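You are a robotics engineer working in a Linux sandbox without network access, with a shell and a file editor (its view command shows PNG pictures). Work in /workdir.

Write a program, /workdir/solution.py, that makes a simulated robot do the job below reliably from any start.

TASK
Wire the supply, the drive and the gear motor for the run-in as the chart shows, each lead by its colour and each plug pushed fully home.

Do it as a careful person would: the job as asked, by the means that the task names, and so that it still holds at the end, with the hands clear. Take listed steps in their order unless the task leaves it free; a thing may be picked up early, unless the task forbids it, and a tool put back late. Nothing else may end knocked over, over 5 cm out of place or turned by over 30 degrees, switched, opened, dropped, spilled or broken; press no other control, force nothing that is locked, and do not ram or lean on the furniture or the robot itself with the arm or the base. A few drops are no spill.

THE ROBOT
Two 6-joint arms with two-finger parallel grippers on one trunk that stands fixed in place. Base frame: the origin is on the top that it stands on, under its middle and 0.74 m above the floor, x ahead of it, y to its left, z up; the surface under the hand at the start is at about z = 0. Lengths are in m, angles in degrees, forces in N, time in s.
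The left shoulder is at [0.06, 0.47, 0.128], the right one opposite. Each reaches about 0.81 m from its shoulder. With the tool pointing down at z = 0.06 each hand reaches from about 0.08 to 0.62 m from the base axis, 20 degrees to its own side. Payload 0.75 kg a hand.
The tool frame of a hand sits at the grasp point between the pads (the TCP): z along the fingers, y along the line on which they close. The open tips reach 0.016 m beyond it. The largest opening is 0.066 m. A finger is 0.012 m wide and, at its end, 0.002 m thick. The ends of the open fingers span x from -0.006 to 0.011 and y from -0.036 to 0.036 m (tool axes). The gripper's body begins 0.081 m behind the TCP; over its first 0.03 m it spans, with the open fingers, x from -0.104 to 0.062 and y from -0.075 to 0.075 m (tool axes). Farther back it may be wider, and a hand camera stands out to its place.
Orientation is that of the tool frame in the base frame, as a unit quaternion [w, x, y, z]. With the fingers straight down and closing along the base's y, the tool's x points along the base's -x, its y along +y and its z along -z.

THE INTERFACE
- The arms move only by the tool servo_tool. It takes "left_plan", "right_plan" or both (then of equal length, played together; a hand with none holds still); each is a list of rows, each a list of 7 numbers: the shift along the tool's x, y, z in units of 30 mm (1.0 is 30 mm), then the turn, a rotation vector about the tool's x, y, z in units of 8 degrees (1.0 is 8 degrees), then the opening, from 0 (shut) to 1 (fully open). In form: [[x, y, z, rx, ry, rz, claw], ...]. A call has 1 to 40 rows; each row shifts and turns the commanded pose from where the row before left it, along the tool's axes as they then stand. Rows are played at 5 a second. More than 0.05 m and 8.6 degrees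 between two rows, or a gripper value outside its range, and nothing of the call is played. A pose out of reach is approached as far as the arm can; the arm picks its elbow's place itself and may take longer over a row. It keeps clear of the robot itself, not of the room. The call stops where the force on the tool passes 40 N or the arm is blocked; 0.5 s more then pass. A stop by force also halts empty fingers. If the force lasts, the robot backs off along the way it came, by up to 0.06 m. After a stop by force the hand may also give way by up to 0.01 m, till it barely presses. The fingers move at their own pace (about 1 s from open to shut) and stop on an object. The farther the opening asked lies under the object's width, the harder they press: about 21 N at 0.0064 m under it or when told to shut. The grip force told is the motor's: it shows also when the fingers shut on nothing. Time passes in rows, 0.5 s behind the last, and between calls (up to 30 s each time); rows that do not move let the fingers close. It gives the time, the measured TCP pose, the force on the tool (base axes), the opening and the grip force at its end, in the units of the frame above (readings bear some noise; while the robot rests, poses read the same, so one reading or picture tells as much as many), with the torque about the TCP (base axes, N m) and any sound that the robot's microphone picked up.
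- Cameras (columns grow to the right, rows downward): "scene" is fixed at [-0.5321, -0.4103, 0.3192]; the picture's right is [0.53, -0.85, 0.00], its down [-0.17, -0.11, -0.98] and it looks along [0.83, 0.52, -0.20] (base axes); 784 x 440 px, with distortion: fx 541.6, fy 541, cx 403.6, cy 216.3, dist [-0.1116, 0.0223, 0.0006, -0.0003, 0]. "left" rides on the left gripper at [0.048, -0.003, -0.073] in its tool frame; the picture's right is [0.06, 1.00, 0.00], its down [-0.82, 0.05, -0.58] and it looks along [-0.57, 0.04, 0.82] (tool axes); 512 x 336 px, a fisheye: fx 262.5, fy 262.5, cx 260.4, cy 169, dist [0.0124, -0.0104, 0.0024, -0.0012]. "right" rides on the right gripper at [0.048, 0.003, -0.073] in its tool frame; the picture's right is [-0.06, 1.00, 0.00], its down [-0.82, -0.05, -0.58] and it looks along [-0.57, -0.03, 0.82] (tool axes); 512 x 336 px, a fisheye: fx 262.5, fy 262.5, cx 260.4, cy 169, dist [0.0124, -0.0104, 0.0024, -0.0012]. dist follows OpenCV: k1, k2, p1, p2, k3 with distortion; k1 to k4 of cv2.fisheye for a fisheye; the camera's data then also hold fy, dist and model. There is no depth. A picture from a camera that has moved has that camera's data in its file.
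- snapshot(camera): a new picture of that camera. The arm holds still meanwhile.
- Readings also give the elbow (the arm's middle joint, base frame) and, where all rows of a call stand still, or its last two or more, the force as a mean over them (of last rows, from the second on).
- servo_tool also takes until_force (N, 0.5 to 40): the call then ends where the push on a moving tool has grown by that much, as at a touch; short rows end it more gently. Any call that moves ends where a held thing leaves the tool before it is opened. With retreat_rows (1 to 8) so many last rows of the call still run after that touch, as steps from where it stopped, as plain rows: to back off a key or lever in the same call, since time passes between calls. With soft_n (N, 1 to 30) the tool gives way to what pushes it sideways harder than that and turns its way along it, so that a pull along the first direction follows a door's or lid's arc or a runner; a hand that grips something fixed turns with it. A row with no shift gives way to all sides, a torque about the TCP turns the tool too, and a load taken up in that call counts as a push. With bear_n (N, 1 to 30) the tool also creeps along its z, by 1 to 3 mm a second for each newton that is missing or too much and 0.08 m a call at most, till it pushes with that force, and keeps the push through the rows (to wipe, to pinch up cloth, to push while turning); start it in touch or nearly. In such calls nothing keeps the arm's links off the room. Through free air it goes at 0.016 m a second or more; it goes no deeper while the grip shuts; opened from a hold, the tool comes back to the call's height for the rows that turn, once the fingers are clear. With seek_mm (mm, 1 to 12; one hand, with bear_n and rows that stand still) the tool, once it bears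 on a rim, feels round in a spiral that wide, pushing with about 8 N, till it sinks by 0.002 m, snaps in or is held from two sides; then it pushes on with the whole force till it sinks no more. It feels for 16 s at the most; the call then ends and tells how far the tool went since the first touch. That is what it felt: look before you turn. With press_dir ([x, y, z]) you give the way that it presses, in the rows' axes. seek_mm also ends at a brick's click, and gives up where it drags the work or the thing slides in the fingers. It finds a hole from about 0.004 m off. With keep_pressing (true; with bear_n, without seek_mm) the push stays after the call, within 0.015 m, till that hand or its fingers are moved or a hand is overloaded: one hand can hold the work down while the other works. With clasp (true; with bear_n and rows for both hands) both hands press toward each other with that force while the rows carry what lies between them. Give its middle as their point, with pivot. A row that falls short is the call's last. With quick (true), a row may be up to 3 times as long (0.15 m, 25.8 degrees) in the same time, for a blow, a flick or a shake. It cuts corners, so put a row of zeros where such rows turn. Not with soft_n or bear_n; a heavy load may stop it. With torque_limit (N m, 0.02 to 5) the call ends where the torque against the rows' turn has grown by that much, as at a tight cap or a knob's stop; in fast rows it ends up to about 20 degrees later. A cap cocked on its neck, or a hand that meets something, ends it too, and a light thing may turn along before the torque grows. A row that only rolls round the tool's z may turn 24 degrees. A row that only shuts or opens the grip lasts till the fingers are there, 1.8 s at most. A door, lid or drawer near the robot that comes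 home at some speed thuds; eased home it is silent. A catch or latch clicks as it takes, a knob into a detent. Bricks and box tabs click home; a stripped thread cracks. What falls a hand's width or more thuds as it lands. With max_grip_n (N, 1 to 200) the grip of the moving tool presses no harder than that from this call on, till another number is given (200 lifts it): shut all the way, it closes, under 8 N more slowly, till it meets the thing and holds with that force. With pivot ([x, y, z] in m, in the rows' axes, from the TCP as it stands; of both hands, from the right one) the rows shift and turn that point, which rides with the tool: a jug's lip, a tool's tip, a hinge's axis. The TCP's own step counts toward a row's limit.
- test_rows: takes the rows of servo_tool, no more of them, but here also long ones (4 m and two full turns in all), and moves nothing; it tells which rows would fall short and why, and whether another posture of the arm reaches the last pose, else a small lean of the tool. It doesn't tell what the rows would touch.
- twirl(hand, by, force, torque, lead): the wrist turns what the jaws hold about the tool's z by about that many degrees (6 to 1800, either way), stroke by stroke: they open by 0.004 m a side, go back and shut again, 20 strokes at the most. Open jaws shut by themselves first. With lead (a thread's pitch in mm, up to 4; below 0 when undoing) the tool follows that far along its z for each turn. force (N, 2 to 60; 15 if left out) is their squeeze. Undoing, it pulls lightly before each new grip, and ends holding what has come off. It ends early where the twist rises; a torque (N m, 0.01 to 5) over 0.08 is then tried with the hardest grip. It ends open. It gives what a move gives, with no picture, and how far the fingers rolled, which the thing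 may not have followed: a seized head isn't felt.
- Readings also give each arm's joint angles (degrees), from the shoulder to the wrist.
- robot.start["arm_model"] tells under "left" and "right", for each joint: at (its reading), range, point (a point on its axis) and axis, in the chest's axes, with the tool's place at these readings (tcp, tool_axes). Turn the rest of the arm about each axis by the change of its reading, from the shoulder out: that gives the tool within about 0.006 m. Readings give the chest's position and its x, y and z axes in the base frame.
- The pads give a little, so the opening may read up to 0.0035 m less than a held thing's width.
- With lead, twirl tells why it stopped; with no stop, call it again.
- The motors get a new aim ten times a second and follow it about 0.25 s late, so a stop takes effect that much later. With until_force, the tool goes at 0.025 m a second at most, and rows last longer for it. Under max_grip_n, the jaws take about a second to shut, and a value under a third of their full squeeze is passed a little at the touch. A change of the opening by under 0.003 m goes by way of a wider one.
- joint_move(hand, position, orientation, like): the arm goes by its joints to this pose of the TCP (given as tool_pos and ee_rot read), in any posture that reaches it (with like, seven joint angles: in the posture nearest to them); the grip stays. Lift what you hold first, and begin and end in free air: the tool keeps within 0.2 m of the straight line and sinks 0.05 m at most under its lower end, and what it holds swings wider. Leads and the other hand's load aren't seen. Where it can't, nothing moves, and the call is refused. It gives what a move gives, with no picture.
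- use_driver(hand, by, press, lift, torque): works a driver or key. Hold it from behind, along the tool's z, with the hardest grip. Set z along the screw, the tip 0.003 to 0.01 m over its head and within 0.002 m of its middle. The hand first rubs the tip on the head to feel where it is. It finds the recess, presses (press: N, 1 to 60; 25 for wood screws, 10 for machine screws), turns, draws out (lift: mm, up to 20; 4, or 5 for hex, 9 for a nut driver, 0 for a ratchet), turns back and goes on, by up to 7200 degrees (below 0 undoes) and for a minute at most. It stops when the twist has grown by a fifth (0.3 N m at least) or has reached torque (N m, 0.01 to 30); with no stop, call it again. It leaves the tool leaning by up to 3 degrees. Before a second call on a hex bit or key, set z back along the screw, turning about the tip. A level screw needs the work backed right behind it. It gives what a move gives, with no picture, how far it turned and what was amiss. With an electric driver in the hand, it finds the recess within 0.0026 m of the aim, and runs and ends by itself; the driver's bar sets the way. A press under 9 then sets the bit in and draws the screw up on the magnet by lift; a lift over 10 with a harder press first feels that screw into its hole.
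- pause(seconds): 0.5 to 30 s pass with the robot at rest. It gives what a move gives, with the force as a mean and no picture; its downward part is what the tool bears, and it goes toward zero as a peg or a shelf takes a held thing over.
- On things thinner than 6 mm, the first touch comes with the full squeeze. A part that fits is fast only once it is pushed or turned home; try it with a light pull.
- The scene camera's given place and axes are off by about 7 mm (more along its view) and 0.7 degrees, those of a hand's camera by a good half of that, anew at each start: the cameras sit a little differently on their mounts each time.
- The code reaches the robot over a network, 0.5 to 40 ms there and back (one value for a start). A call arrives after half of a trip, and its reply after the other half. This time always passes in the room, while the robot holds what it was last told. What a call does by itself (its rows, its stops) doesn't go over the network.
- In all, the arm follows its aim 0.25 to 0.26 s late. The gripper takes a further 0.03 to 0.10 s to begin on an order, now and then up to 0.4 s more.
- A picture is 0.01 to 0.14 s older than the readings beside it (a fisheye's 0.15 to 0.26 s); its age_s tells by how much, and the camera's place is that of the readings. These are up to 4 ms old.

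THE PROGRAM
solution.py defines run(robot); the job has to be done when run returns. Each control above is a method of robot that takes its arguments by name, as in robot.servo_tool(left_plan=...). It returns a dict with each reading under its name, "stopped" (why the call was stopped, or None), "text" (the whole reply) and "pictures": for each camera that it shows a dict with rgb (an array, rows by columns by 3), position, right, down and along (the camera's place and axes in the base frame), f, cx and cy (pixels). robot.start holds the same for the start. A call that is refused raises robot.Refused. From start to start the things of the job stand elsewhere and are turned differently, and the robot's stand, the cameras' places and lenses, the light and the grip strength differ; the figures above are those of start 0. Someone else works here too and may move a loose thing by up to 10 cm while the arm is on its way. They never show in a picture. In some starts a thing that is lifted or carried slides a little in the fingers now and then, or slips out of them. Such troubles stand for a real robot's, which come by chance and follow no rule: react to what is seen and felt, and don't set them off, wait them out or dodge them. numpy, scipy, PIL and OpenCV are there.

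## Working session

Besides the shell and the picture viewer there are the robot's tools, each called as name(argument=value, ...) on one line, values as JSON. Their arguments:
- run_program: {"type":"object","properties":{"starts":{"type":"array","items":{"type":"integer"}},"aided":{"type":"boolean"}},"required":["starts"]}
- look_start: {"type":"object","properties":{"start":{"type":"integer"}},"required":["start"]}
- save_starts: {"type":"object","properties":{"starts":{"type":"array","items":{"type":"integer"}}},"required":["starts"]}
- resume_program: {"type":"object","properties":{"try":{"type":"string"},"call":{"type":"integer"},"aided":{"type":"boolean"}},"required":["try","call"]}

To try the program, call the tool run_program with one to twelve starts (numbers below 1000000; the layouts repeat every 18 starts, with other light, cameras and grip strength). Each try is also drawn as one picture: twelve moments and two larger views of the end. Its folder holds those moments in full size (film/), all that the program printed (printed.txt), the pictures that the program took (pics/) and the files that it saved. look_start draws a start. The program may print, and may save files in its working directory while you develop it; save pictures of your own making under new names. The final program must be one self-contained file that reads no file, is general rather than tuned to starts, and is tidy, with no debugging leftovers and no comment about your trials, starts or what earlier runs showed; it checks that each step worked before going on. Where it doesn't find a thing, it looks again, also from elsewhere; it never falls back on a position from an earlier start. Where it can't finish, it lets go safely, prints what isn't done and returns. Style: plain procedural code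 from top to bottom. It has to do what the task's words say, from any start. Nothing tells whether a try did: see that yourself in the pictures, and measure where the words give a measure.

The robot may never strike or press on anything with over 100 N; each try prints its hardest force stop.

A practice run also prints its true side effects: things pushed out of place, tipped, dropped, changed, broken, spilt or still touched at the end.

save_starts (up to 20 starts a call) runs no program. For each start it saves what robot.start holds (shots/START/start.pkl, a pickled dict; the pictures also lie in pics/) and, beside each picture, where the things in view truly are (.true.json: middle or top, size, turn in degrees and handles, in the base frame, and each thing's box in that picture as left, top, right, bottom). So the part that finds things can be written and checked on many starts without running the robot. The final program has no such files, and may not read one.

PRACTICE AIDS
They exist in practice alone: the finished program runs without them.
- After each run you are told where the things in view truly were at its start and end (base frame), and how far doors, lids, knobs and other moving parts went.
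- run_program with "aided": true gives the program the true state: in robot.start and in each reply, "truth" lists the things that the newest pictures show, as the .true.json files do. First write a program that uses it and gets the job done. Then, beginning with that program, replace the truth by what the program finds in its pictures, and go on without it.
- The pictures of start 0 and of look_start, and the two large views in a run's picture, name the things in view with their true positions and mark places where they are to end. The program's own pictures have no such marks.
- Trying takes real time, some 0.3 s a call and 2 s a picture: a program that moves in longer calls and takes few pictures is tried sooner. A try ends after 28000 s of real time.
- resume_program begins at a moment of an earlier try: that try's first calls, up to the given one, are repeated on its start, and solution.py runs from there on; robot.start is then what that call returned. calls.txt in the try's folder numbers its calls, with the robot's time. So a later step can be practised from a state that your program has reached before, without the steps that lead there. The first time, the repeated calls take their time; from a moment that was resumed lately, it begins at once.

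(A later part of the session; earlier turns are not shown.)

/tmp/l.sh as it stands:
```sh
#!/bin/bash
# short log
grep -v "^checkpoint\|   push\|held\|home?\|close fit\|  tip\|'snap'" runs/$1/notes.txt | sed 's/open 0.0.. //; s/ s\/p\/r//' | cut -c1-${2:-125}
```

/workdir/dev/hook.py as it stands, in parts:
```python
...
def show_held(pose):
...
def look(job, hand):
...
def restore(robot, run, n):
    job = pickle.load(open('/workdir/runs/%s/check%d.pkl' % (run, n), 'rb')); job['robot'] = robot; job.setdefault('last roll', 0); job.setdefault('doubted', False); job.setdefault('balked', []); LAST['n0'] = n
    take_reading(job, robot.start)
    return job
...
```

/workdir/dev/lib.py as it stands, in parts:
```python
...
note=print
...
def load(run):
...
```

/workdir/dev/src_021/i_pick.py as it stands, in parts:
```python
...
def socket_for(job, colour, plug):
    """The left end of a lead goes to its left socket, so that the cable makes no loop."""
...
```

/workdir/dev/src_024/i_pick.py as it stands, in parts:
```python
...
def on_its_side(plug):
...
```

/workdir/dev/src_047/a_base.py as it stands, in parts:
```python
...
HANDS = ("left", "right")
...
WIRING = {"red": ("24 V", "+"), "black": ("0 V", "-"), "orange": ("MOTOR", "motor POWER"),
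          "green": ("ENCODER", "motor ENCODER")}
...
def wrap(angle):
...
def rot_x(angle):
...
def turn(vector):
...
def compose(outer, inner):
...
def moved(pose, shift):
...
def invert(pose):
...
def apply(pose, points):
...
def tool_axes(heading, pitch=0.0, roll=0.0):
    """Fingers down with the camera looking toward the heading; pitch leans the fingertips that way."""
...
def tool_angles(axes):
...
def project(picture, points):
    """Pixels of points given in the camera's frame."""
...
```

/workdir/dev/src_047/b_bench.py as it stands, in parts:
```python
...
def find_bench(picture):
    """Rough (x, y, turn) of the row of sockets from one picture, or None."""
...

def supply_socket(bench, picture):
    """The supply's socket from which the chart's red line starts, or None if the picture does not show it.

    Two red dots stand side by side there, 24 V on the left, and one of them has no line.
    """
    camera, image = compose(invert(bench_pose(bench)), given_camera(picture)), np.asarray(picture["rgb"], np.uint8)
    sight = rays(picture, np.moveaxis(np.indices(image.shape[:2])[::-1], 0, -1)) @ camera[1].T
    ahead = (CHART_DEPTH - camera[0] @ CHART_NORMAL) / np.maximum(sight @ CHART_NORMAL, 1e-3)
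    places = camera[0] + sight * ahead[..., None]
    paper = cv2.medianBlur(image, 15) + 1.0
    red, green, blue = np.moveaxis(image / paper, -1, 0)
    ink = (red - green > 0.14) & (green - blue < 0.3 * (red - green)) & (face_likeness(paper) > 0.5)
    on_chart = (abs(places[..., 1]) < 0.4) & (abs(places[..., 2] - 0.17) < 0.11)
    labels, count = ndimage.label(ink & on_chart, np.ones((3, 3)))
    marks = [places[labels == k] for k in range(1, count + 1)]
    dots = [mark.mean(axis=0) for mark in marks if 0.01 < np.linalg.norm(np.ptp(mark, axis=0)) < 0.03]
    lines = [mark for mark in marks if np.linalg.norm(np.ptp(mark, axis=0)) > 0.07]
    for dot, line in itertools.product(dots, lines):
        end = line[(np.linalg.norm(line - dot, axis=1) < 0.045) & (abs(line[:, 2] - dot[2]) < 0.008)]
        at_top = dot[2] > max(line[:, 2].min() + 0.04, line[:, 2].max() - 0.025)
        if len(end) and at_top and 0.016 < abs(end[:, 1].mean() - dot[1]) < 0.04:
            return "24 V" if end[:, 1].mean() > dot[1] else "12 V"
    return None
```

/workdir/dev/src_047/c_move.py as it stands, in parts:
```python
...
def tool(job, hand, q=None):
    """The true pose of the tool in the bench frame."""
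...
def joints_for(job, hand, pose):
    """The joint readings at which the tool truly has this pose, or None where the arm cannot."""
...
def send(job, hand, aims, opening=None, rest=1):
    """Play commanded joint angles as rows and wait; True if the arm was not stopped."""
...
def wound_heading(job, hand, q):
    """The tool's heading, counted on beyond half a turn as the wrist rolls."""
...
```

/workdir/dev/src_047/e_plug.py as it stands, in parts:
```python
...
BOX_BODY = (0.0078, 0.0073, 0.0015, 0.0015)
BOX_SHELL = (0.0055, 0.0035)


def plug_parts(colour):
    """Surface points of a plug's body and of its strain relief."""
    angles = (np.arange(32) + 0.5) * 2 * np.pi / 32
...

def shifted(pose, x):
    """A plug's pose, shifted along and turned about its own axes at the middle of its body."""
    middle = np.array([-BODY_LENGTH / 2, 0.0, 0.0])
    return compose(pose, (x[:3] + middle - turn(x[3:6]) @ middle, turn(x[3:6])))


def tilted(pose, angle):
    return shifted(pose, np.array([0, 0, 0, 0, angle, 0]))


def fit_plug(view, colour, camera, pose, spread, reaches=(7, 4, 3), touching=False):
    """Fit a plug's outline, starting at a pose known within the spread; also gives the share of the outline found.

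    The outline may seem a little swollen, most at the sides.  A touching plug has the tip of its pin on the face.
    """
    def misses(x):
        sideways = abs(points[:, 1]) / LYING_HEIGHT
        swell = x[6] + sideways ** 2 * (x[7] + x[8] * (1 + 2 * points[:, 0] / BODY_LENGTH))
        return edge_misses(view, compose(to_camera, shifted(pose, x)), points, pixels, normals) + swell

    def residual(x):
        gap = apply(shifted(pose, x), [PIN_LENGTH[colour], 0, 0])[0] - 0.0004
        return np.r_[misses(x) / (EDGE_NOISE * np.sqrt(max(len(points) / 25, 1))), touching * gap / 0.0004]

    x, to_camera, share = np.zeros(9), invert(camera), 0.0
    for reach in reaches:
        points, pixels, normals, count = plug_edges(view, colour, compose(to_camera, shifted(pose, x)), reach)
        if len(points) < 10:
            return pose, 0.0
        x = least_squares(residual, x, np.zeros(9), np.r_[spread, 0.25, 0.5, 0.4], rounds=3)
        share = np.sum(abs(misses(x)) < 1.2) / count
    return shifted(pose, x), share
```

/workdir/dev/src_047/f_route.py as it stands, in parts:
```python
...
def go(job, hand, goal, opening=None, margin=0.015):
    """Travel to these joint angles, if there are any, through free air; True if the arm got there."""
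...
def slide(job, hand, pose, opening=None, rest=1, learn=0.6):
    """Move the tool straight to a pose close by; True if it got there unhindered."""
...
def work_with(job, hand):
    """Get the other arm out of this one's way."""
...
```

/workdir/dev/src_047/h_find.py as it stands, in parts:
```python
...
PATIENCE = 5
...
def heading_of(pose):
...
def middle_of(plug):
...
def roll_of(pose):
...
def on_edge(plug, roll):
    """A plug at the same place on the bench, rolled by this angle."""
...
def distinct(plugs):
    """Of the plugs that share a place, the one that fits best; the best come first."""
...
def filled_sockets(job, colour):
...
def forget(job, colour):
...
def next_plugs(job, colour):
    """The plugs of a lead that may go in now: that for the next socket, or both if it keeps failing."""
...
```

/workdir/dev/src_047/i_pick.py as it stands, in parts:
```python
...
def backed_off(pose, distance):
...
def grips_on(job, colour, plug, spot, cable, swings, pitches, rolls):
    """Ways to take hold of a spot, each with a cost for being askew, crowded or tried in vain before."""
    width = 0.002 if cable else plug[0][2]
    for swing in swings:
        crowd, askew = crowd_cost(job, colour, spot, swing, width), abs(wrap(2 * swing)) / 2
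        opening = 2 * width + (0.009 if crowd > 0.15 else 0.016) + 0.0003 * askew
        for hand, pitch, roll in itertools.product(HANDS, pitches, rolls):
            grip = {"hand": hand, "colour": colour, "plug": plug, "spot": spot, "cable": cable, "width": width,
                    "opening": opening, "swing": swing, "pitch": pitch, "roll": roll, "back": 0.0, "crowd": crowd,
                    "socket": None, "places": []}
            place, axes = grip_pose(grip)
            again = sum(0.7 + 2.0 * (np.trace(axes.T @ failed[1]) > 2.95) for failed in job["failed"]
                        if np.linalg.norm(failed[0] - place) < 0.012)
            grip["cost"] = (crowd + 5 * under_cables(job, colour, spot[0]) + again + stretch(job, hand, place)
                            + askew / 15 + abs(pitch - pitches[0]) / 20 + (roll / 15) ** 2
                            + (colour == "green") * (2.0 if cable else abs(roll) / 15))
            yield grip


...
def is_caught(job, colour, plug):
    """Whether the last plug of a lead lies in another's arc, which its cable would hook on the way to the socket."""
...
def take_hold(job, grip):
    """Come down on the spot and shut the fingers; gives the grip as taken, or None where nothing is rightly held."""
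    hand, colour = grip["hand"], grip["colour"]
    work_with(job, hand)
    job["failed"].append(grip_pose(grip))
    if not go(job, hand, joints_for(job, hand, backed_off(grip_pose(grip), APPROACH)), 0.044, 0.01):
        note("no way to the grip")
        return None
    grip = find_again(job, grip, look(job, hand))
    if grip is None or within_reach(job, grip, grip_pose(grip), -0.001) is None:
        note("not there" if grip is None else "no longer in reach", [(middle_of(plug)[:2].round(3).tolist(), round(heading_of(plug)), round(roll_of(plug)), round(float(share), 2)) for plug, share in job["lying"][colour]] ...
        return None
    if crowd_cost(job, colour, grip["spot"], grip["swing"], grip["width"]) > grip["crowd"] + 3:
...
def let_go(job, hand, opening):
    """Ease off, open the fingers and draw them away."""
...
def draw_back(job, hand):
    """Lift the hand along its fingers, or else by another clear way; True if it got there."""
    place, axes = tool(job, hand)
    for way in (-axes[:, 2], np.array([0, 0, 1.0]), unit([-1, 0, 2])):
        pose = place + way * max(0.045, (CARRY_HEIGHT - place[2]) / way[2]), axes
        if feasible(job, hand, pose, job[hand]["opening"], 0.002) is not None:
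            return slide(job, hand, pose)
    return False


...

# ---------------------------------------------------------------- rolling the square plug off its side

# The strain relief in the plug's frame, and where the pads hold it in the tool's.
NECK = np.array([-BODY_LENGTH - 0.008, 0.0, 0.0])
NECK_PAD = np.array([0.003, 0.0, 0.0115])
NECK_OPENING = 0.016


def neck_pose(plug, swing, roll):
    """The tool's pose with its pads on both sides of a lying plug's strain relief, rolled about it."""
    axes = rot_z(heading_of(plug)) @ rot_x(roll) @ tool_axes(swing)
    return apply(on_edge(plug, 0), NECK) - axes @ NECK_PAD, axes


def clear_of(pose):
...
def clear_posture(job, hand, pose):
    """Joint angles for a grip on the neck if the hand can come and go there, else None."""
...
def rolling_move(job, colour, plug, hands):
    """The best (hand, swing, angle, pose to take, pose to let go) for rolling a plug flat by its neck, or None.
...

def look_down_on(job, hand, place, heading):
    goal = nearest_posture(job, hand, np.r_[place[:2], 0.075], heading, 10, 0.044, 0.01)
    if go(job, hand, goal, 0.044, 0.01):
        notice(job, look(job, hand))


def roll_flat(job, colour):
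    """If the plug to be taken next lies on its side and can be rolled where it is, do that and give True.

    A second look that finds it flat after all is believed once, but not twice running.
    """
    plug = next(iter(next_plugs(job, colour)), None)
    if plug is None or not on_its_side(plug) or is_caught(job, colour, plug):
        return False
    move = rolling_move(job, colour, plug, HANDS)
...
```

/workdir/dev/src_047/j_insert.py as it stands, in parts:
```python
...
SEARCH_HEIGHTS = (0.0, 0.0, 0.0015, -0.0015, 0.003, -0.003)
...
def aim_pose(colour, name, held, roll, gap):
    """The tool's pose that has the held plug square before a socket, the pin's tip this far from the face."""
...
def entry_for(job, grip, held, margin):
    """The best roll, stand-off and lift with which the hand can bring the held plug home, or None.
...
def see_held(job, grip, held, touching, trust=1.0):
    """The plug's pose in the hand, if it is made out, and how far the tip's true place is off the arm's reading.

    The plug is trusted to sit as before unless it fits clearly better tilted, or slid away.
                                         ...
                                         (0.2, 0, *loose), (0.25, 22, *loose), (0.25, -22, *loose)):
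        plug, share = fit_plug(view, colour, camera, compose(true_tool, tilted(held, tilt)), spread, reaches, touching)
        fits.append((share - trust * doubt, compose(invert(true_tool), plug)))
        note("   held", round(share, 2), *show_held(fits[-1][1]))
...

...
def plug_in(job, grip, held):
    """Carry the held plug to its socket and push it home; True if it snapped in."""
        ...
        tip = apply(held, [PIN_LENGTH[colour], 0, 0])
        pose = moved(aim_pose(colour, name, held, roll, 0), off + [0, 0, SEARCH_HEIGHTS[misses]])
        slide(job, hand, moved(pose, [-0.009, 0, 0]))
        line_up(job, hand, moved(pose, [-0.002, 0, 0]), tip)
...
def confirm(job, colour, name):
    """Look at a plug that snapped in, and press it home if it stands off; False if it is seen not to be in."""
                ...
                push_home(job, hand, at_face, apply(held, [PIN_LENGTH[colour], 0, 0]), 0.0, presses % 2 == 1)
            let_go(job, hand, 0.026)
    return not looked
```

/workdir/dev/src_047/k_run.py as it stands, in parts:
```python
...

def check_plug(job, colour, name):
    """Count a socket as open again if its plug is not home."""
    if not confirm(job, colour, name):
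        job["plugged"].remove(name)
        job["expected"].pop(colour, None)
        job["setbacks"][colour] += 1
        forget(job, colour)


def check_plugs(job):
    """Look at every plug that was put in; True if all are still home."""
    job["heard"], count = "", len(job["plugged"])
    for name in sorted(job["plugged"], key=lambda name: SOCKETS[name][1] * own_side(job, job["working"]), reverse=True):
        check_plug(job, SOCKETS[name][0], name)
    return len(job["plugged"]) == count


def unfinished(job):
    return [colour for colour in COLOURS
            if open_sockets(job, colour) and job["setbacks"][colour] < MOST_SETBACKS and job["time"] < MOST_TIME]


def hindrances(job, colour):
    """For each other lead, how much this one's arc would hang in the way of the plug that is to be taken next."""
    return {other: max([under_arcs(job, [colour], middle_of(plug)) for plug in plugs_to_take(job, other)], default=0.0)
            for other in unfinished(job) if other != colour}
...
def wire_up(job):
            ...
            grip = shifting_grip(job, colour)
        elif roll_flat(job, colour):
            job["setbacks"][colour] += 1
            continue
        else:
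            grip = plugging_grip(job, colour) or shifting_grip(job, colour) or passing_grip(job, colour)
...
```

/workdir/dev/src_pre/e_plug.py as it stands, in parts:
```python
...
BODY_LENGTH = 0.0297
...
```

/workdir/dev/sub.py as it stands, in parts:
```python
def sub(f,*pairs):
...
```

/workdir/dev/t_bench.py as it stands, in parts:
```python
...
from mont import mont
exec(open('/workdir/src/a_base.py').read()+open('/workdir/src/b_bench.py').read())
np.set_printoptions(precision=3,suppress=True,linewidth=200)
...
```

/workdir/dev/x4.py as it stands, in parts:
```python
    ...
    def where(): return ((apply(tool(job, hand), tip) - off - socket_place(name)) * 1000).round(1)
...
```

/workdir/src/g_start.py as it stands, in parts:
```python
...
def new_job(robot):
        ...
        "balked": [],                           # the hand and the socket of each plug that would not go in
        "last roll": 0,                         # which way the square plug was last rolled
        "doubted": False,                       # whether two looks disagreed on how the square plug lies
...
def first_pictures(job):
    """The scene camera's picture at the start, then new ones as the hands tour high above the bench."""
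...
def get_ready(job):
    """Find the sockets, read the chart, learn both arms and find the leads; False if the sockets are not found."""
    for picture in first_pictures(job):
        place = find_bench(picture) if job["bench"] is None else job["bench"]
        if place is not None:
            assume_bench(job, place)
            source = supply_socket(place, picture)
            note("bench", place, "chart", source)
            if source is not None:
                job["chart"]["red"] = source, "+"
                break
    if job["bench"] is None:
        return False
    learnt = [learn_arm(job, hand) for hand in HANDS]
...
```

View /workdir/runs/047_start68/film.png

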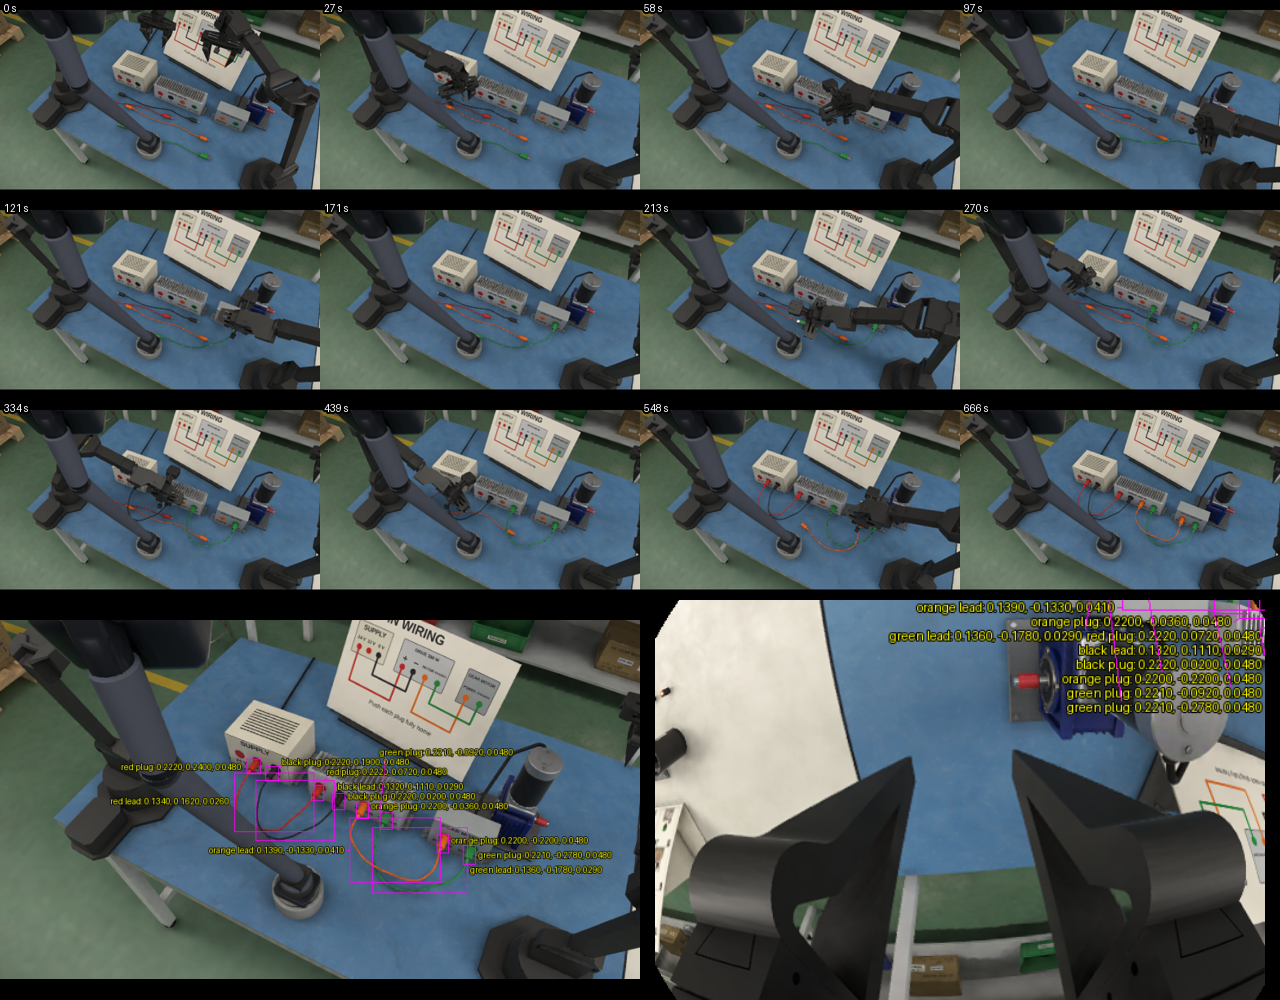

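```bash
cd /workdir; cat > /tmp/ch.py <<'E'
import sys; sys.path.insert(0,'/workdir/dev')
from lib import *
im=cv2.imread('runs/047_start68/pics/000_scene.png'); print(im.shape)
cv2.imwrite('v/h.png',cv2.resize(im[0:260,330:700],None,fx=3.5,fy=3.5,interpolation=cv2.INTER_CUBIC))
print(open('runs/047_start68/pics/000_scene.json').read()[:600])
E
python3 /tmp/ch.py; /tmp/l.sh 047_start70 190 | grep -n -i -E "green|ROLL|now|neck|lay down|pull|not there|crowded|survey" | head -90
```

```text
(440, 784, 3)
{"position": [-0.2958, -0.2135, 0.8428], "right": [0.4544, -0.8908, 0.0], "down": [-0.719, -0.3667, -0.5904], "along": [0.5259, 0.2683, -0.8071], "f": 540.5, "cx": 403.6, "cy": 216.3, "fy": 539.9, "dist": [-0.1116, 0.0223, 0.0006, -0.0003, 0], "model": "radial", "age_s": 0.083}
4:[39] == LEAD red 0 [0, 0, 0, 0] {'red': -1.0, 'black': -0.5, 'orange': -0.8, 'green': -0.6}
7:[48] pull [-0.0559  0.361 ] to [-0.1    0.299  0.09 ] 0 end [-0.0714  0.005 ] -> [-0.0941  0.0816] -64
8:[70] == LEAD red 1 [0, 0, 0, 0] {'red': -3.0, 'black': -1.0, 'orange': -1.0, 'green': -0.6}
9:[72] survey left -0.11 0.06 0 [([-0.086, 0.02], -66, 0, 1.0)]
12:[107] == LEAD black 2 [0, 0, 0, 0] {'black': -1.0, 'orange': -1.0, 'green': -0.6}
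15:[117] pull [-0.0378  0.1548] to [-0.1    0.359  0.09 ] 78 end [-0.0554 -0.1946] -> [-0.0808  0.0225] -80
16:[141] == LEAD black 3 [0, 0, 0, 0] {'black': -3.1, 'orange': -1.1, 'green': -0.6}
17:[143] survey left -0.11 0.06 0 [([-0.06, 0.02], -66, 0, 0.77)]
20:[177] == LEAD orange 4 [0, 0, 0, 0] {'orange': -0.6, 'green': -0.6}
23:[185] pull [-0.1042 -0.1858] to [-0.1   -0.331  0.115] -78 end [-0.1014  0.1705] -> [-0.1079 -0.0001] 87
24:[207] == LEAD orange 5 [0, 0, 0, 0] {'orange': -3.1, 'green': -1.3}
25:[209] survey right -0.11 0.06 0 [([-0.113, 0.003], 93, 0, 1.0)]
28:[239] == LEAD green 6 [0, 0, 0, 0] {'green': 0.7}
29:[241] survey right -0.11 0.21 0 [([-0.011, -0.249], -102, 0, 1.0), ([-0.093, -0.063], 46, 0, 0.87)]
30:[241] GRIP right green None cable [-0.134 -0.2  ] 150 0 0 0 cost 10.8
32:[248] lay down at [-0.3471 -0.2472  0.0157] [171.8258   0.       0.    ] 
33:[255] survey right -0.14 0.25 -20 [([-0.197, -0.248], -46, 0, 1.0), ([-0.093, -0.063], 46, 0, 0.6)]
34:[255] == LEAD green 6 [0, 0, 0, 1] {'green': -2.8}
35:[255] GRIP right green motor ENCODER body [-0.197 -0.248] -46 0 19 0 cost 0.0
36:[257] not there [([-0.197, -0.249], -47, 24, 0.94), ([-0.093, -0.063], 46, 0, 0.6)]
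37:[257] == LEAD green 6 [0, 0, 0, 2] {'green': -2.0}
38:[257] GRIP right green motor ENCODER body [-0.197 -0.249] -47 180 -27 5 cost 3.3
40:[265] pull [-0.1958 -0.2493] to [-0.07  -0.329  0.24 ] -78 end [-0.0934 -0.0626] -> [-0.0931 -0.087 ] 91
41:[283] == LEAD green 7 [0, 0, 0, 0] {'green': -3.4}
42:[285] survey right -0.11 0.06 0 []
43:[287] survey right -0.11 0.21 0 []
44:[289] survey right -0.13 0.1 -20 [([-0.22, -0.177], 90, 0, 0.85)]
45:[289] GRIP right green ENCODER body [-0.22  -0.177] 90 0 19 0 cost 0.0
46:[291] not there [([-0.218, -0.175], 87, -90, 1.0)]
47:[291] == LEAD green 7 [0, 0, 0, 1] {'green': -7.4}
48:[294] ROLL right [-0.218 -0.175] 88 -90 [88.  0. 44.] [-0.248 -0.094  0.016] [ 95.   0. -44.]
49:[298] neck 0.0065 [3.56 0.43 6.6 ]
50:[306] now [([-0.229, -0.07], 114, -90, 0.99)]
51:[306] == LEAD green 7 [0, 0, 0, 2] {'green': -6.7}
52:[309] ROLL right [-0.23 -0.07] 114 -90 [114.   0. -44.] [-0.226 -0.09   0.016] [118.   0.  44.]
53:[313] neck 0.0067 [-3.2   1.11  6.25]
54:[321] now [([-0.258, -0.085], 119, -90, 0.91)]
55:[321] == LEAD green 7 [0, 0, 0, 3] {'green': -6.0}
56:[324] ROLL right [-0.258 -0.084] 119 -90 [119.  -0.  33.] [-0.255 -0.105  0.016] [119.  -0. -44.]
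57:[328] neck 0.0066 [1.62 1.48 6.02]
58:[336] now [([-0.246, -0.077], 120, -90, 1.0)]
59:[336] == LEAD green 7 [0, 0, 0, 4] {'green': -5.3}
60:[339] ROLL right [-0.246 -0.077] 121 -90 [121.   0. -44.] [-0.241 -0.097  0.017] [125.  -0.  33.]
61:[343] neck 0.0065 [-1.44 -1.87  6.41]
62:[351] now [([-0.27, -0.094], 122, -90, 0.88)]
63:[351] == LEAD green 7 [0, 0, 0, 5] {'green': -4.6}
64:[354] ROLL right [-0.27  -0.093] 122 -90 [122.   0.  33.] [-0.266 -0.114  0.016] [122.   0. -44.]
65:[358] neck 0.0068 [3.22 2.39 7.76]
66:[366] now [([-0.259, -0.086], 124, -90, 1.0)]
67:[366] == LEAD green 7 [0, 0, 0, 6] {'green': -3.9}
68:[369] ROLL right [-0.258 -0.086] 124 -90 [124.   0. -44.] [-0.242 -0.099  0.017] [124.   0.  33.]
69:[373] neck 0.0067 [-1.6  -2.38  8.54]
70:[381] now [([-0.272, -0.095], 124, -90, 0.9)]
71:[381] == LEAD green 7 [0, 0, 0, 7] {'green': -3.2}
72:[384] ROLL right [-0.271 -0.095] 123 -90 [123.   0.  33.] [-0.267 -0.116  0.016] [123.   0. -44.]
73:[388] neck 0.0061 [1.75 2.22 4.64]
74:[396] now [([-0.262, -0.088], 125, -90, 1.0)]
75:[396] == LEAD green 7 [0, 0, 0, 8] {'green': -2.5}
76:[399] ROLL right [-0.262 -0.088] 125 -90 [125.   0. -44.] [-0.246 -0.101  0.017] [125.   0.  33.]
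77:[403] neck 0.0065 [-1.63 -1.94  6.56]
78:[411] now [([-0.275, -0.095], 125, -90, 0.92)]
79:[411] == LEAD green 7 [0, 0, 0, 9] {'green': -1.8}
80:[414] ROLL right [-0.274 -0.095] 124 -90 [124.   0.  33.] [-0.26  -0.109  0.016] [120.   0. -44.]
81:[418] neck 0.0063 [0.32 0.89 5.97]
82:[426] now [([-0.257, -0.08], 123, -90, 1.0)]
83:[426] == LEAD green 7 [0, 0, 0, 10] {'green': -1.1}
84:[429] ROLL right [-0.257 -0.08 ] 123 -90 [123.  -0. -44.] [-0.251 -0.099  0.017] [127.  -0.  33.]
85:[433] neck 0.0071 [-2.41 -2.86 10.27]
87:[442] now [([-0.281, -0.098], 128, -90, 0.93)]
88:[442] == LEAD green 7 [0, 0, 0, 11] {'green': -0.4}
89:[445] ROLL right [-0.281 -0.098] 128 -90 [128.   0.  33.] [-0.256 -0.102  0.016] [120.   0. -44.]
90:[449] neck 0.0066 [2.89 2.94 8.62]
91:[457] now [([-0.245, -0.074], 120, -90, 0.99)]
92:[457] == LEAD green 7 [0, 0, 0, 12] {'green': 0.3}
93:[460] ROLL right [-0.245 -0.074] 119 -90 [119.   0. -44.] [-0.241 -0.094  0.017] [123.   0.  33.]
94:[464] neck 0.0068 [-5.19 -2.15 11.75]
96:[473] now [([-0.272, -0.092], 123, -90, 0.84)]
97:[473] == LEAD green 7 [0, 0, 0, 13] {'green': 1.0}
98:[476] ROLL right [-0.271 -0.092] 123 -90 [123.   0.  33.] [-0.257 -0.106  0.016] [119.   0. -44.]
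99:[480] neck 0.0068 [1.86 2.8  6.76]
100:[488] now [([-0.248, -0.078], 121, -90, 1.0)]
101:[488] == LEAD green 7 [0, 0, 0, 14] {'green': 1.7}
102:[491] ROLL right [-0.248 -0.078] 121 -90 [121.   0. -44.] [-0.244 -0.098  0.017] [124.  -0.  33.]
103:[495] neck 0.0065 [-1.4  -1.36  5.75]
104:[503] now [([-0.273, -0.095], 124, -90, 0.89)]
105:[503] == LEAD green 7 [0, 0, 0, 15] {'green': 2.4}
106:[506] ROLL right [-0.272 -0.095] 124 -90 [124.   0.  33.] [-0.258 -0.108  0.016] [120.   0. -44.]
107:[510] neck 0.0065 [2.42 1.29 6.79]
108:[518] now [([-0.247, -0.081], 121, -90, 1.0)]
109:[518] == LEAD green 7 [0, 0, 0, 16] {'green': 3.1}
```

View /workdir/v/h.png

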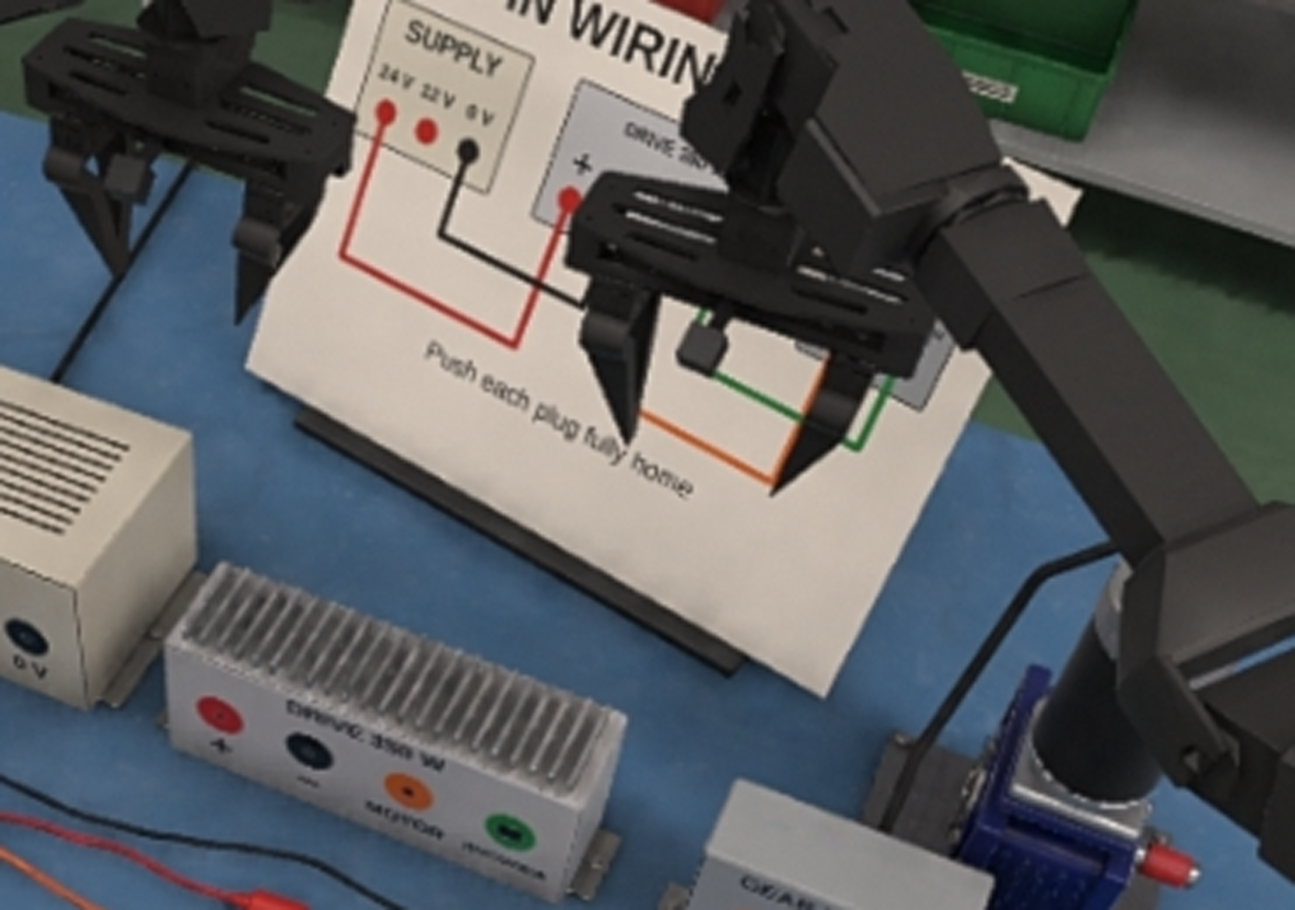

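```bash
cd /workdir; head -3 runs/047_start68/notes.txt; cat > /tmp/ch.py <<'E'
import sys,inspect; sys.path.insert(0,'/workdir/dev')
from lib import *
p=json.load(open('runs/047_start68/pics/000_scene.json')); p['rgb']=cv2.imread('runs/047_start68/pics/000_scene.png')[...,::-1].copy()
src=open('src/b_bench.py').read(); src=src[src.index('def supply_socket'):].replace('''            return "24 V"''','''            print(dot,project(picture,apply(invert(camera),dot)),line.min(0),line.max(0),len(line),end.mean(0)); cv2.imwrite('v/h.png',np.vstack([np.where((ink&on_chart)[...,None],[255,0,255],image[...,::-1])]).astype(np.uint8)); continue\n            return "24 V"''')
exec(src); supply_socket(np.array([0.2269,-0.0051,0.33]),p)
E
python3 /tmp/ch.py; ls shots | wc -l; grep -n "CHART_" src/b_bench.py | head -3; grep -n -A6 "^TOUR" src/g_start.py; grep checkpoint runs/047_start70/notes.txt | sed -n 14,24p | tr '\n' ' '; grep -E "^ *(282|290|305) " runs/047_start70/calls.txt | cut -c1-100
```

```text
[0] bench [ 0.2269 -0.0051  0.33  ] chart 12 V
[37] learnt [True, True] [31, 30]
checkpoint 36
[0.319 0.174 0.215] [423.882  26.824] [0.266 0.025 0.123] [0.322 0.147 0.221] 473 [0.319 0.139 0.214]
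[0.317 0.113 0.211] [451.379  37.038] [0.266 0.025 0.123] [0.322 0.147 0.221] 473 [0.318 0.139 0.213]
78
6:CHART_NORMAL = np.array([0.87, 0.0, -0.5])
7:CHART_DEPTH = 0.17
77:    ahead = (CHART_DEPTH - camera[0] @ CHART_NORMAL) / np.maximum(sight @ CHART_NORMAL, 1e-3)
6:TOUR = ((0.36, 0.47, 0, 0, ("scene",)), (0.08, 0.17, -10, 20, ("scene", *HANDS)), (0.54, 0.35, -150, -25, HANDS))
7:TOUR_HEIGHT = 0.35
8-
9-# Poses for looking at the sockets, as x, y, z, heading and pitch in the bench frame of the hand at their left end.
10-CALIBRATION_POSES = ((-0.1, 0.17, 0.19, 0, 0), (-0.1, 0.03, 0.15, 0, 8), (-0.09, 0.12, 0.1, -50, 5),
11-                     (-0.06, 0.04, 0.075, 0, 15), (-0.1, 0.12, 0.1, 50, 5), (-0.075, 0.24, 0.08, 0, 22),
12-                     (-0.14, 0.25, 0.2, 0, -15), (-0.12, 0.08, 0.2, 0, -20))
13-
checkpoint 254 checkpoint 256 checkpoint 267 checkpoint 282 checkpoint 290 checkpoint 305 checkpoint 320 checkpoint 335 checkpoint 350 checkpoint 365 checkpoint 380 282 507.0 s servo_tool
290 522.2 s servo_tool
305 547.2 s servo_tool
```

View /workdir/v/h.png

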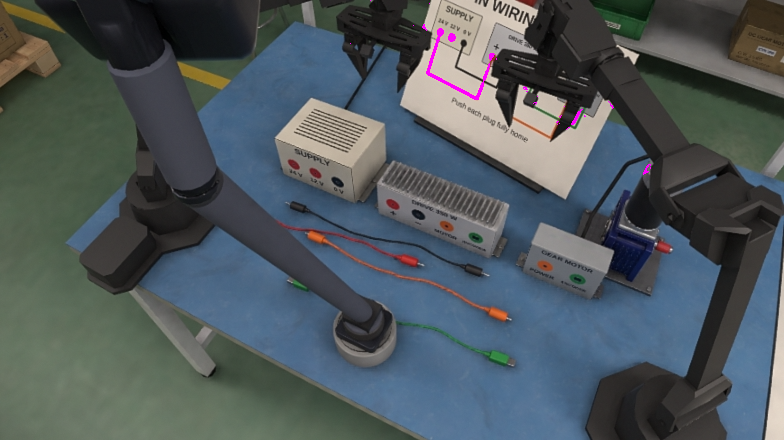

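```bash
cd /workdir; python3 - <<'E'
import sys; sys.path.insert(0,'dev')
from sub import *
sub('src/b_bench.py',
'''    Two red dots stand side by side there, 24 V on the left, and one of them has no line.
''','''    Two equally red dots stand side by side there, 24 V on the left, and one of them has no line.
''',
'''    marks = [places[labels == k] for k in range(1, count + 1)]
    dots = [mark.mean(axis=0) for mark in marks if 0.01 < np.linalg.norm(np.ptp(mark, axis=0)) < 0.03]
    lines = [mark for mark in marks if np.linalg.norm(np.ptp(mark, axis=0)) > 0.07]
    for dot, line in itertools.product(dots, lines):
        end = line[(np.linalg.norm(line - dot, axis=1) < 0.045) & (abs(line[:, 2] - dot[2]) < 0.008)]
        at_top = dot[2] > max(line[:, 2].min() + 0.04, line[:, 2].max() - 0.025)
        if len(end) and at_top and 0.016 < abs(end[:, 1].mean() - dot[1]) < 0.04:
            return "24 V" if end[:, 1].mean() > dot[1] else "12 V"
    return None
''','''    redness = 1 - image[..., 1] / (image[..., 0] + 1.0)
    marks = [(places[labels == k], redness[labels == k]) for k in range(1, count + 1)]
    dots = [(mark.mean(axis=0), red.max()) for mark, red in marks if 0.01 < np.linalg.norm(np.ptp(mark, axis=0)) < 0.03]
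    lines = [(mark, red) for mark, red in marks if np.linalg.norm(np.ptp(mark, axis=0)) > 0.07]
    readings = set()
    for (dot, dot_red), (line, line_red) in itertools.product(dots, lines):
        end = (np.linalg.norm(line - dot, axis=1) < 0.045) & (abs(line[:, 2] - dot[2]) < 0.008)
        at_top = dot[2] > max(line[:, 2].min() + 0.04, line[:, 2].max() - 0.025)
        if end.any() and at_top and dot_red > max(0.3, 0.7 * line_red[end].max()):
            aside = line[end, 1].mean() - dot[1]
            if 0.016 < abs(aside) < 0.04:
                readings.add("24 V" if aside > 0 else "12 V")
    return readings.pop() if len(readings) == 1 else None
''')
sub('src/g_start.py',
'''    for picture in first_pictures(job):
''','''    sources = [WIRING["red"][0]]
    for picture in first_pictures(job):
''',
'''            source = supply_socket(place, picture)
            note("bench", place, "chart", source)
            if source is not None:
                job["chart"]["red"] = source, "+"
                break
''','''            source = supply_socket(place, picture)
            note("bench", place, "chart", source)
            if source in sources:
                job["chart"]["red"] = source, "+"
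                break
            sources += [source] if source else []
''',
'''False if the sockets are not found."""
''','''False if the sockets are not found.

    It takes two pictures to believe that the chart asks for another voltage than the usual one.
    """
''')
E
cat > /tmp/ch2.py <<'E'
import sys,re,collections; sys.path.insert(0,'/workdir/dev')
from lib import *
from multiprocessing import Pool
old={k:v for k,v in globals().items()}; s=open('dev/src_047/b_bench.py').read(); exec(s[s.index('def supply_socket'):],old)
def one(f):
    p=json.load(open(f[:-3]+'json')); p['rgb']=cv2.imread(f)[...,::-1].copy()
    b=find_bench(p)
    return f,(None,None,'nobench') if b is None else (old['supply_socket'](b,p),supply_socket(b,p))
F=glob.glob('shots/*/pics/000_scene.png')+glob.glob('runs/04[2-7]*/pics/*_scene.png')
with Pool(8) as P: R=P.map(one,F)
print(collections.Counter(r[1] for r in R)); print([r for r in R if r[1][0]!=r[1][1]])
E
time python3 /tmp/ch2.py; head -4 runs/047_start65/notes.txt; ls runs/047_start65/pics | head -14
```

```text
Counter({('24 V', '24 V'): 131, (None, None): 29, (None, None, 'nobench'): 17, ('12 V', '24 V'): 1})
[('runs/047_start68/pics/000_scene.png', ('12 V', '24 V'))]
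[0] bench [   0.4096    0.0161 -179.5371] chart 24 V
[41] learnt [True, True] [26, 29]
checkpoint 40
[41] == LEAD green 0 [0, 0, 0, 0] {'red': 8.1, 'black': 3.5, 'orange': 3.8, 'green': 0.9}
000_left.json
000_left.png
000_right.json
000_right.png
000_scene.json
000_scene.png
007_left.json
007_left.png
009_left.json
009_left.png
012_left.json
012_left.png
014_left.json
014_left.png
real	0m33.630s
user	0m59.597s
sys	0m5.606s
```

```bash
cd /workdir; python3 - <<'E'
import sys; sys.path.insert(0,'dev')
from sub import *
sub('src/g_start.py',
'''            if source in sources:
                job["chart"]["red"] = source, "+"
                break
            sources += [source] if source else []
''','''            if source == job["chart"]["red"][0]:
                break
            if source is not None:
                job["chart"]["red"] = source, "+"
''','''    sources = [WIRING["red"][0]]
''','',
'''    It takes two pictures to believe that the chart asks for another voltage than the usual one.
''','''    The chart is read until a reading agrees with the one before it, or at first with the usual wiring.
''')
sub('src/e_plug.py',
'''BOX_SHELL = (0.0055, 0.0035)
''','''BOX_SHELL = (0.0055, 0.0035)

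# The frame, within a plug's own, about which it shifts and turns where it is held by its body.
BODY_PIVOT = (np.array([-BODY_LENGTH / 2, 0.0, 0.0]), np.eye(3))
''',
'''def shifted(pose, x):
    """A plug's pose, shifted along and turned about its own axes at the middle of its body."""
    middle = np.array([-BODY_LENGTH / 2, 0.0, 0.0])
    return compose(pose, (x[:3] + middle - turn(x[3:6]) @ middle, turn(x[3:6])))


def tilted(pose, angle):
    return shifted(pose, np.array([0, 0, 0, 0, angle, 0]))
''','''def shifted(pose, x, pivot):
    """A plug's pose, shifted along and turned about the axes of a pivot in it."""
    spin = turn(pivot[1] @ x[3:6])
    return compose(pose, (apply(pivot, x[:3]) - spin @ pivot[0], spin))


def tilted(pose, angle, pivot=BODY_PIVOT):
    return shifted(pose, np.array([0, 0, 0, 0, angle, 0]), pivot)
''',
'''reaches=(7, 4, 3), touching=False):''','''reaches=(7, 4, 3), touching=False, pivot=BODY_PIVOT):''',
'''compose(to_camera, shifted(pose, x)), points''','''compose(to_camera, shifted(pose, x, pivot)), points''',
'''apply(shifted(pose, x), [PIN''','''apply(shifted(pose, x, pivot), [PIN''',
'''compose(to_camera, shifted(pose, x)), reach)''','''compose(to_camera, shifted(pose, x, pivot)), reach)''',
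'''    return shifted(pose, x), share''','''    return shifted(pose, x, pivot), share''')
sub('src/j_insert.py',
'''    hand, colour = grip["hand"], grip["colour"]
    view = look(job, hand)
    camera = sharp''','''    hand, colour, pivot = grip["hand"], grip["colour"], grip["pivot"]
    view = look(job, hand)
    camera = sharp''',
'''        plug, share = fit_plug(view, colour, camera, compose(true_tool, tilted(held, tilt)), spread, reaches, touching)
''','''        start = compose(true_tool, tilted(held, tilt, pivot))
        plug, share = fit_plug(view, colour, camera, start, spread, reaches, touching, pivot)
''',
'''        pose = moved(aim_pose(colour, name, held, roll, 0), off + [0, 0, SEARCH_HEIGHTS[misses]])
''','''        pose = aim_pose(colour, name, held, roll, 0)
        between_pads = np.cross([1, 0, 0], pose[1][:, 1])
        pose = moved(pose, off + SEARCH_HEIGHTS[misses] * np.sign(between_pads[2]) * between_pads)
''')
s=open('src/i_pick.py').read()
k=s.index('\n\n# ---------------------------------------------------------------- rolling the square')
open('src/i_pick.py','w').write(s[:k].replace('''"socket": None, "places": []}''','''"socket": None, "places": [], "pivot": BODY_PIVOT}'''))
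open('src/jk_neck.py','w').write(s[k:])
sub('src/k_run.py',
'''        let_go(job, hand, 0.026)
        job["plugged"].append(name)
        job["doubted"] = False
        job["setbacks"] = {each: min(count, PATIENCE) * (each != colour) for each, count in job["setbacks"].items()}
        check_plug(job, colour, name)
''','''        leave_plugged(job, grip)
''',
'''def check_plug(job, colour, name):
    """Count a socket as open again if its plug is not home."""
    if not confirm(job, colour, name):
        job["plugged"].remove(name)
        job["expected"].pop(colour, None)
        job["setbacks"][colour] += 1
        forget(job, colour)


''','',
'''    place, axes = tool(job, hand)
    slide(job, hand, (np.r_[min(place[0], -0.055), place[1:]], axes), learn=0.0)
''','''    back_from_face(job, hand, 0.055)
''',
'''        elif roll_flat(job, colour):
            job["setbacks"][colour] += 1
            continue
''','''        elif turn_flat(job, colour):
            continue
''')
open('src/j_insert.py','a').write('''

def check_plug(job, colour, name):
    """Count a socket as open again if its plug is not home."""
    if not confirm(job, colour, name):
        job["plugged"].remove(name)
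        job["expected"].pop(colour, None)
        job["setbacks"][colour] += 1
        forget(job, colour)


def leave_plugged(job, grip):
    """Let go of a plug that snapped in, and check it."""
    colour = grip["colour"]
    let_go(job, grip["hand"], 0.026)
    job["plugged"].append(grip["socket"])
    job["doubted"] = False
    job["setbacks"] = {each: min(count, PATIENCE) * (each != colour) for each, count in job["setbacks"].items()}
    check_plug(job, colour, grip["socket"])


def back_from_face(job, hand, distance):
    place, axes = tool(job, hand)
    slide(job, hand, (np.r_[min(place[0], -distance), place[1:]], axes), learn=0.0)
''')
sub('src/jk_neck.py',
'''NECK_OPENING = 0.016
''','''NECK_OPENING = 0.016

# Swing and pitch of a hand that plugs in by the neck.  Turned round, its camera has the whole plug in view.
NECK_STANCES = ((180, -15), (180, -24), (180, -6), (0, 15), (0, 25), (0, 35))
''',
'''def neck_pose(plug, swing, roll):''','''def neck_pose(plug, swing, roll, pitch=0):''',
'''tool_axes(swing)
    return apply(on_edge(plug, 0), NECK)''','''tool_axes(swing, pitch)
    return apply(plug, NECK)''',
'''def look_down_on(''','''def neck_grip(job, hand, colour, plug):
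    """A grip on the neck with which the hand can roll a plug flat in the air and bring it home, or None."""
    for (swing, pitch), roll in itertools.product(NECK_STANCES, (30, -30, 37, -37, 44, -44)):
        askew, pose = wrap(2 * (roll - roll_of(plug))) / 2, neck_pose(plug, swing, roll, pitch)
        q = clear_posture(job, hand, pose) if abs(askew) < 55 else None
        if q is not None:
            held = compose(invert(pose), (plug[0], on_edge(plug, roll - askew)[1]))
            grip = {"hand": hand, "colour": colour, "socket": socket_for(job, colour, plug), "cable": True,
                    "pitch": pitch, "roll": roll, "wound": wound_heading(job, hand, q), "pivot": (NECK, rot_x(askew)),
                    "pose": pose, "held": held}
            if all(entry_for(job, grip, tilted(held, tilt, grip["pivot"]), 0.003) for tilt in (0, 4, -4)):
                return grip
    return None


def look_down_on(''')
s=open('src/jk_neck.py').read(); s=s[:s.index('def roll_flat')]+'''def lift_by_neck(job, hand, pose):
    """Take the neck at this pose and lift it a little; True if it is held, else the hand is empty and clear."""
    if not go(job, hand, joints_for(job, hand, clear_of(pose)), NECK_OPENING, 0.006):
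        return False
    if all(slide(job, hand, backed_off(pose, back), learn=0.6 * (back > 0)) for back in (0.016, 0.006, 0.0)):
        send(job, hand, [], 0.0, rest=5)
    note("neck", job[hand]["opening"], job[hand]["force"], ((tool(job, hand)[0] - pose[0]) @ pose[1] * 1000).round(1))
    if 0.003 < job[hand]["opening"] < 0.01 and slide(job, hand, moved(pose, [0, 0, 0.02])):
        return True
    leave_neck(job, hand)
    return False


def leave_neck(job, hand):
    pose = tool(job, hand)
    send(job, hand, [], NECK_OPENING, rest=4)
    slide(job, hand, backed_off(pose, 0.016), learn=0.0)
    slide(job, hand, clear_of(pose))


def lay_by_neck(job, hand, colour, pose):
    if go(job, hand, joints_for(job, hand, moved(pose, [0, 0, 0.02])), margin=0.004):
        slide(job, hand, moved(pose, [0, 0, -0.001]), learn=0.0)
    leave_neck(job, hand)
    job["expected"][colour] = pose[0]


def roll_on_bench(job, hand, colour, plug):
    """Roll a plug flat by its neck, lay it down and look at how it lies then."""
    move = rolling_move(job, colour, plug, [hand])
    if move is not None:
        _, swing, job["last roll"], take, rest = move
        note("ROLL", hand, middle_of(plug)[:2].round(3), round(heading_of(plug)), round(roll_of(plug)), tool_angles(take[1]).round(), rest[0].round(3), tool_angles(rest[1]).round())
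        if lift_by_neck(job, hand, take):
            lay_by_neck(job, hand, colour, rest)
        job["failed"] = []
        job["lying"][colour] = [fit for fit in job["lying"][colour] if fit[0] is not plug]
        look_down_on(job, hand, rest[0] + 0.02 * plug[1][:, 0], heading_of(plug) + swing)


def plug_in_by_neck(job, grip):
    hand, colour, pose = grip["hand"], grip["colour"], grip["pose"]
    note("NECK", hand, pose[0].round(3), tool_angles(pose[1]).round(), *show_held(grip["held"]))
    job["expected"][colour] = pose[0]
    if lift_by_neck(job, hand, pose):
        slide(job, hand, clear_of(pose))
        if plug_in(job, grip, grip["held"]):
            leave_plugged(job, grip)
        else:
            back_from_face(job, hand, 0.075)
            lay_by_neck(job, hand, colour, pose)
    forget(job, colour)


def turn_flat(job, colour):
    """If the plug to be taken next lies on its side with its neck in reach, take it by that and give True.

    A cable that is fast at its other end tends to roll the plug back, so mostly it is not laid down again.
    A second look that finds it flat after all is believed once, but not twice running.
    """
    plug = next(iter(next_plugs(job, colour)), None)
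    if plug is None or not on_its_side(plug) or is_caught(job, colour, plug):
        return False
    move = rolling_move(job, colour, plug, HANDS)
    if move is None:
        return False
    hand, swing = move[:2]
    job["setbacks"][colour] += 1
    work_with(job, hand)
    look_down_on(job, hand, middle_of(plug), heading_of(plug) + swing)
    roll, plug = roll_of(plug), next(iter(next_plugs(job, colour)), None)
    flat = plug is not None and not on_its_side(plug)
    if flat and job["doubted"]:
        plug = on_edge(plug, roll)
        job["lying"][colour] = distinct([(plug, 1.1)] + job["lying"][colour])
    job["doubted"] = flat and not job["doubted"]
    if plug is not None and on_its_side(plug):
        job["neck grips"] += 1
        grip = neck_grip(job, hand, colour, plug) if filled_sockets(job, colour) and job["neck grips"] % 3 else None
        if grip is None:
            roll_on_bench(job, hand, colour, plug)
        else:
            plug_in_by_neck(job, grip)
    return True
'''
open('src/jk_neck.py','w').write(s)
sub('src/g_start.py','''        "last roll": 0, ''','''        "neck grips": 0,                        # how often the square plug was taken by its neck
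        "last roll": 0, ''')
E
sed -i "s/job.setdefault('balked', \[\]);/job.setdefault('balked', []); job.setdefault('neck grips', 0);/" dev/hook.py
mv src/k_run.py src/l_run.py; mv src/jk_neck.py src/k_neck.py; ls src; grep -n "shifted(" src/*.py | grep -v pivot; grep -n -A8 "^def tool_axes\|^def tool_angles\|^def rolled" src/*.py | cut -d- -f3- | cut -c1-130
cat > /tmp/d3.py <<'E'
import sys,re; sys.path.insert(0,'/workdir/dev')
from lib import *
for run,n in (('047_start70',290),('047_start70',305),('047_start70',320),('046_start50',110),('046_start50',337),('046_start50',352)):
    job=pickle.load(open('runs/%s/check%d.pkl'%(run,n),'rb')); plug=next_plugs(job,'green')[0]
    g=neck_grip(job,'right','green',plug)
    print(run,n,middle_of(plug),round(heading_of(plug)),round(roll_of(plug)),g and (g['pitch'],g['roll'],round(g['wound']),show_held(g['held']),entry_for(job,g,g['held'],0.002),tool_angles(aim_pose('green','ENCODER',g['held'],0,0)[1]),aim_pose('green','ENCODER',g['held'],0,0)[1][:,2],g['held'][1]@g['pivot'][1][:,1]))
E
python3 /tmp/d3.py
```

```text
a_base.py
b_bench.py
c_move.py
d_calib.py
e_plug.py
f_route.py
g_start.py
h_find.py
i_pick.py
j_insert.py
k_neck.py
l_run.py
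src/a_base.py:91:def rolled(pose, angle):
    return pose[0], pose[1] @ rot_x(angle)


def compose(outer, inner):
    return outer[0] + outer[1] @ inner[0], outer[1] @ inner[1]


def moved(pose, shift):

src/a_base.py:111:def tool_axes(heading, pitch=0.0, roll=0.0):
    """Fingers down with the camera looking toward the heading; pitch leans the fingertips that way."""
    return rot_z(heading) @ rot_y(-pitch) @ rot_x(roll) @ rot_y(180)


src/a_base.py:116:def tool_angles(axes):
    heading, pitch, roll = Rotation.from_matrix(axes @ rot_y(180)).as_euler("ZYX", degrees=True)
    return np.array([heading, -pitch, roll])


def least_squares(residual, start, centre, spread, rounds=4):
    """Robust Gauss-Newton fit of residuals (in standard deviations) with a normal prior on the parameters."""
    x = np.array(start, float)
    for done in range(rounds):
047_start70 290 [-0.218 -0.175  0.007] 87 -90 None
047_start70 305 [-0.229 -0.07   0.007] 114 -90 None
047_start70 320 [-0.258 -0.085  0.007] 119 -90 None
046_start50 110 [-0.114  0.001  0.009] 78 77 None
046_start50 337 [-0.221 -0.122  0.007] 27 -90 None
046_start50 352 [-0.232 -0.11   0.01 ] 39 -63 (-15, -37, 228, (array([-39.4,   0. , -21.3]), array([-180. ,   15. ,  -25.8])), (0, 0.018, 0.025), array([173.35 , -13.476, -26.579]), array([ 0.259,  0.42 , -0.87 ]), array([-0., -1., -0.]))
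```

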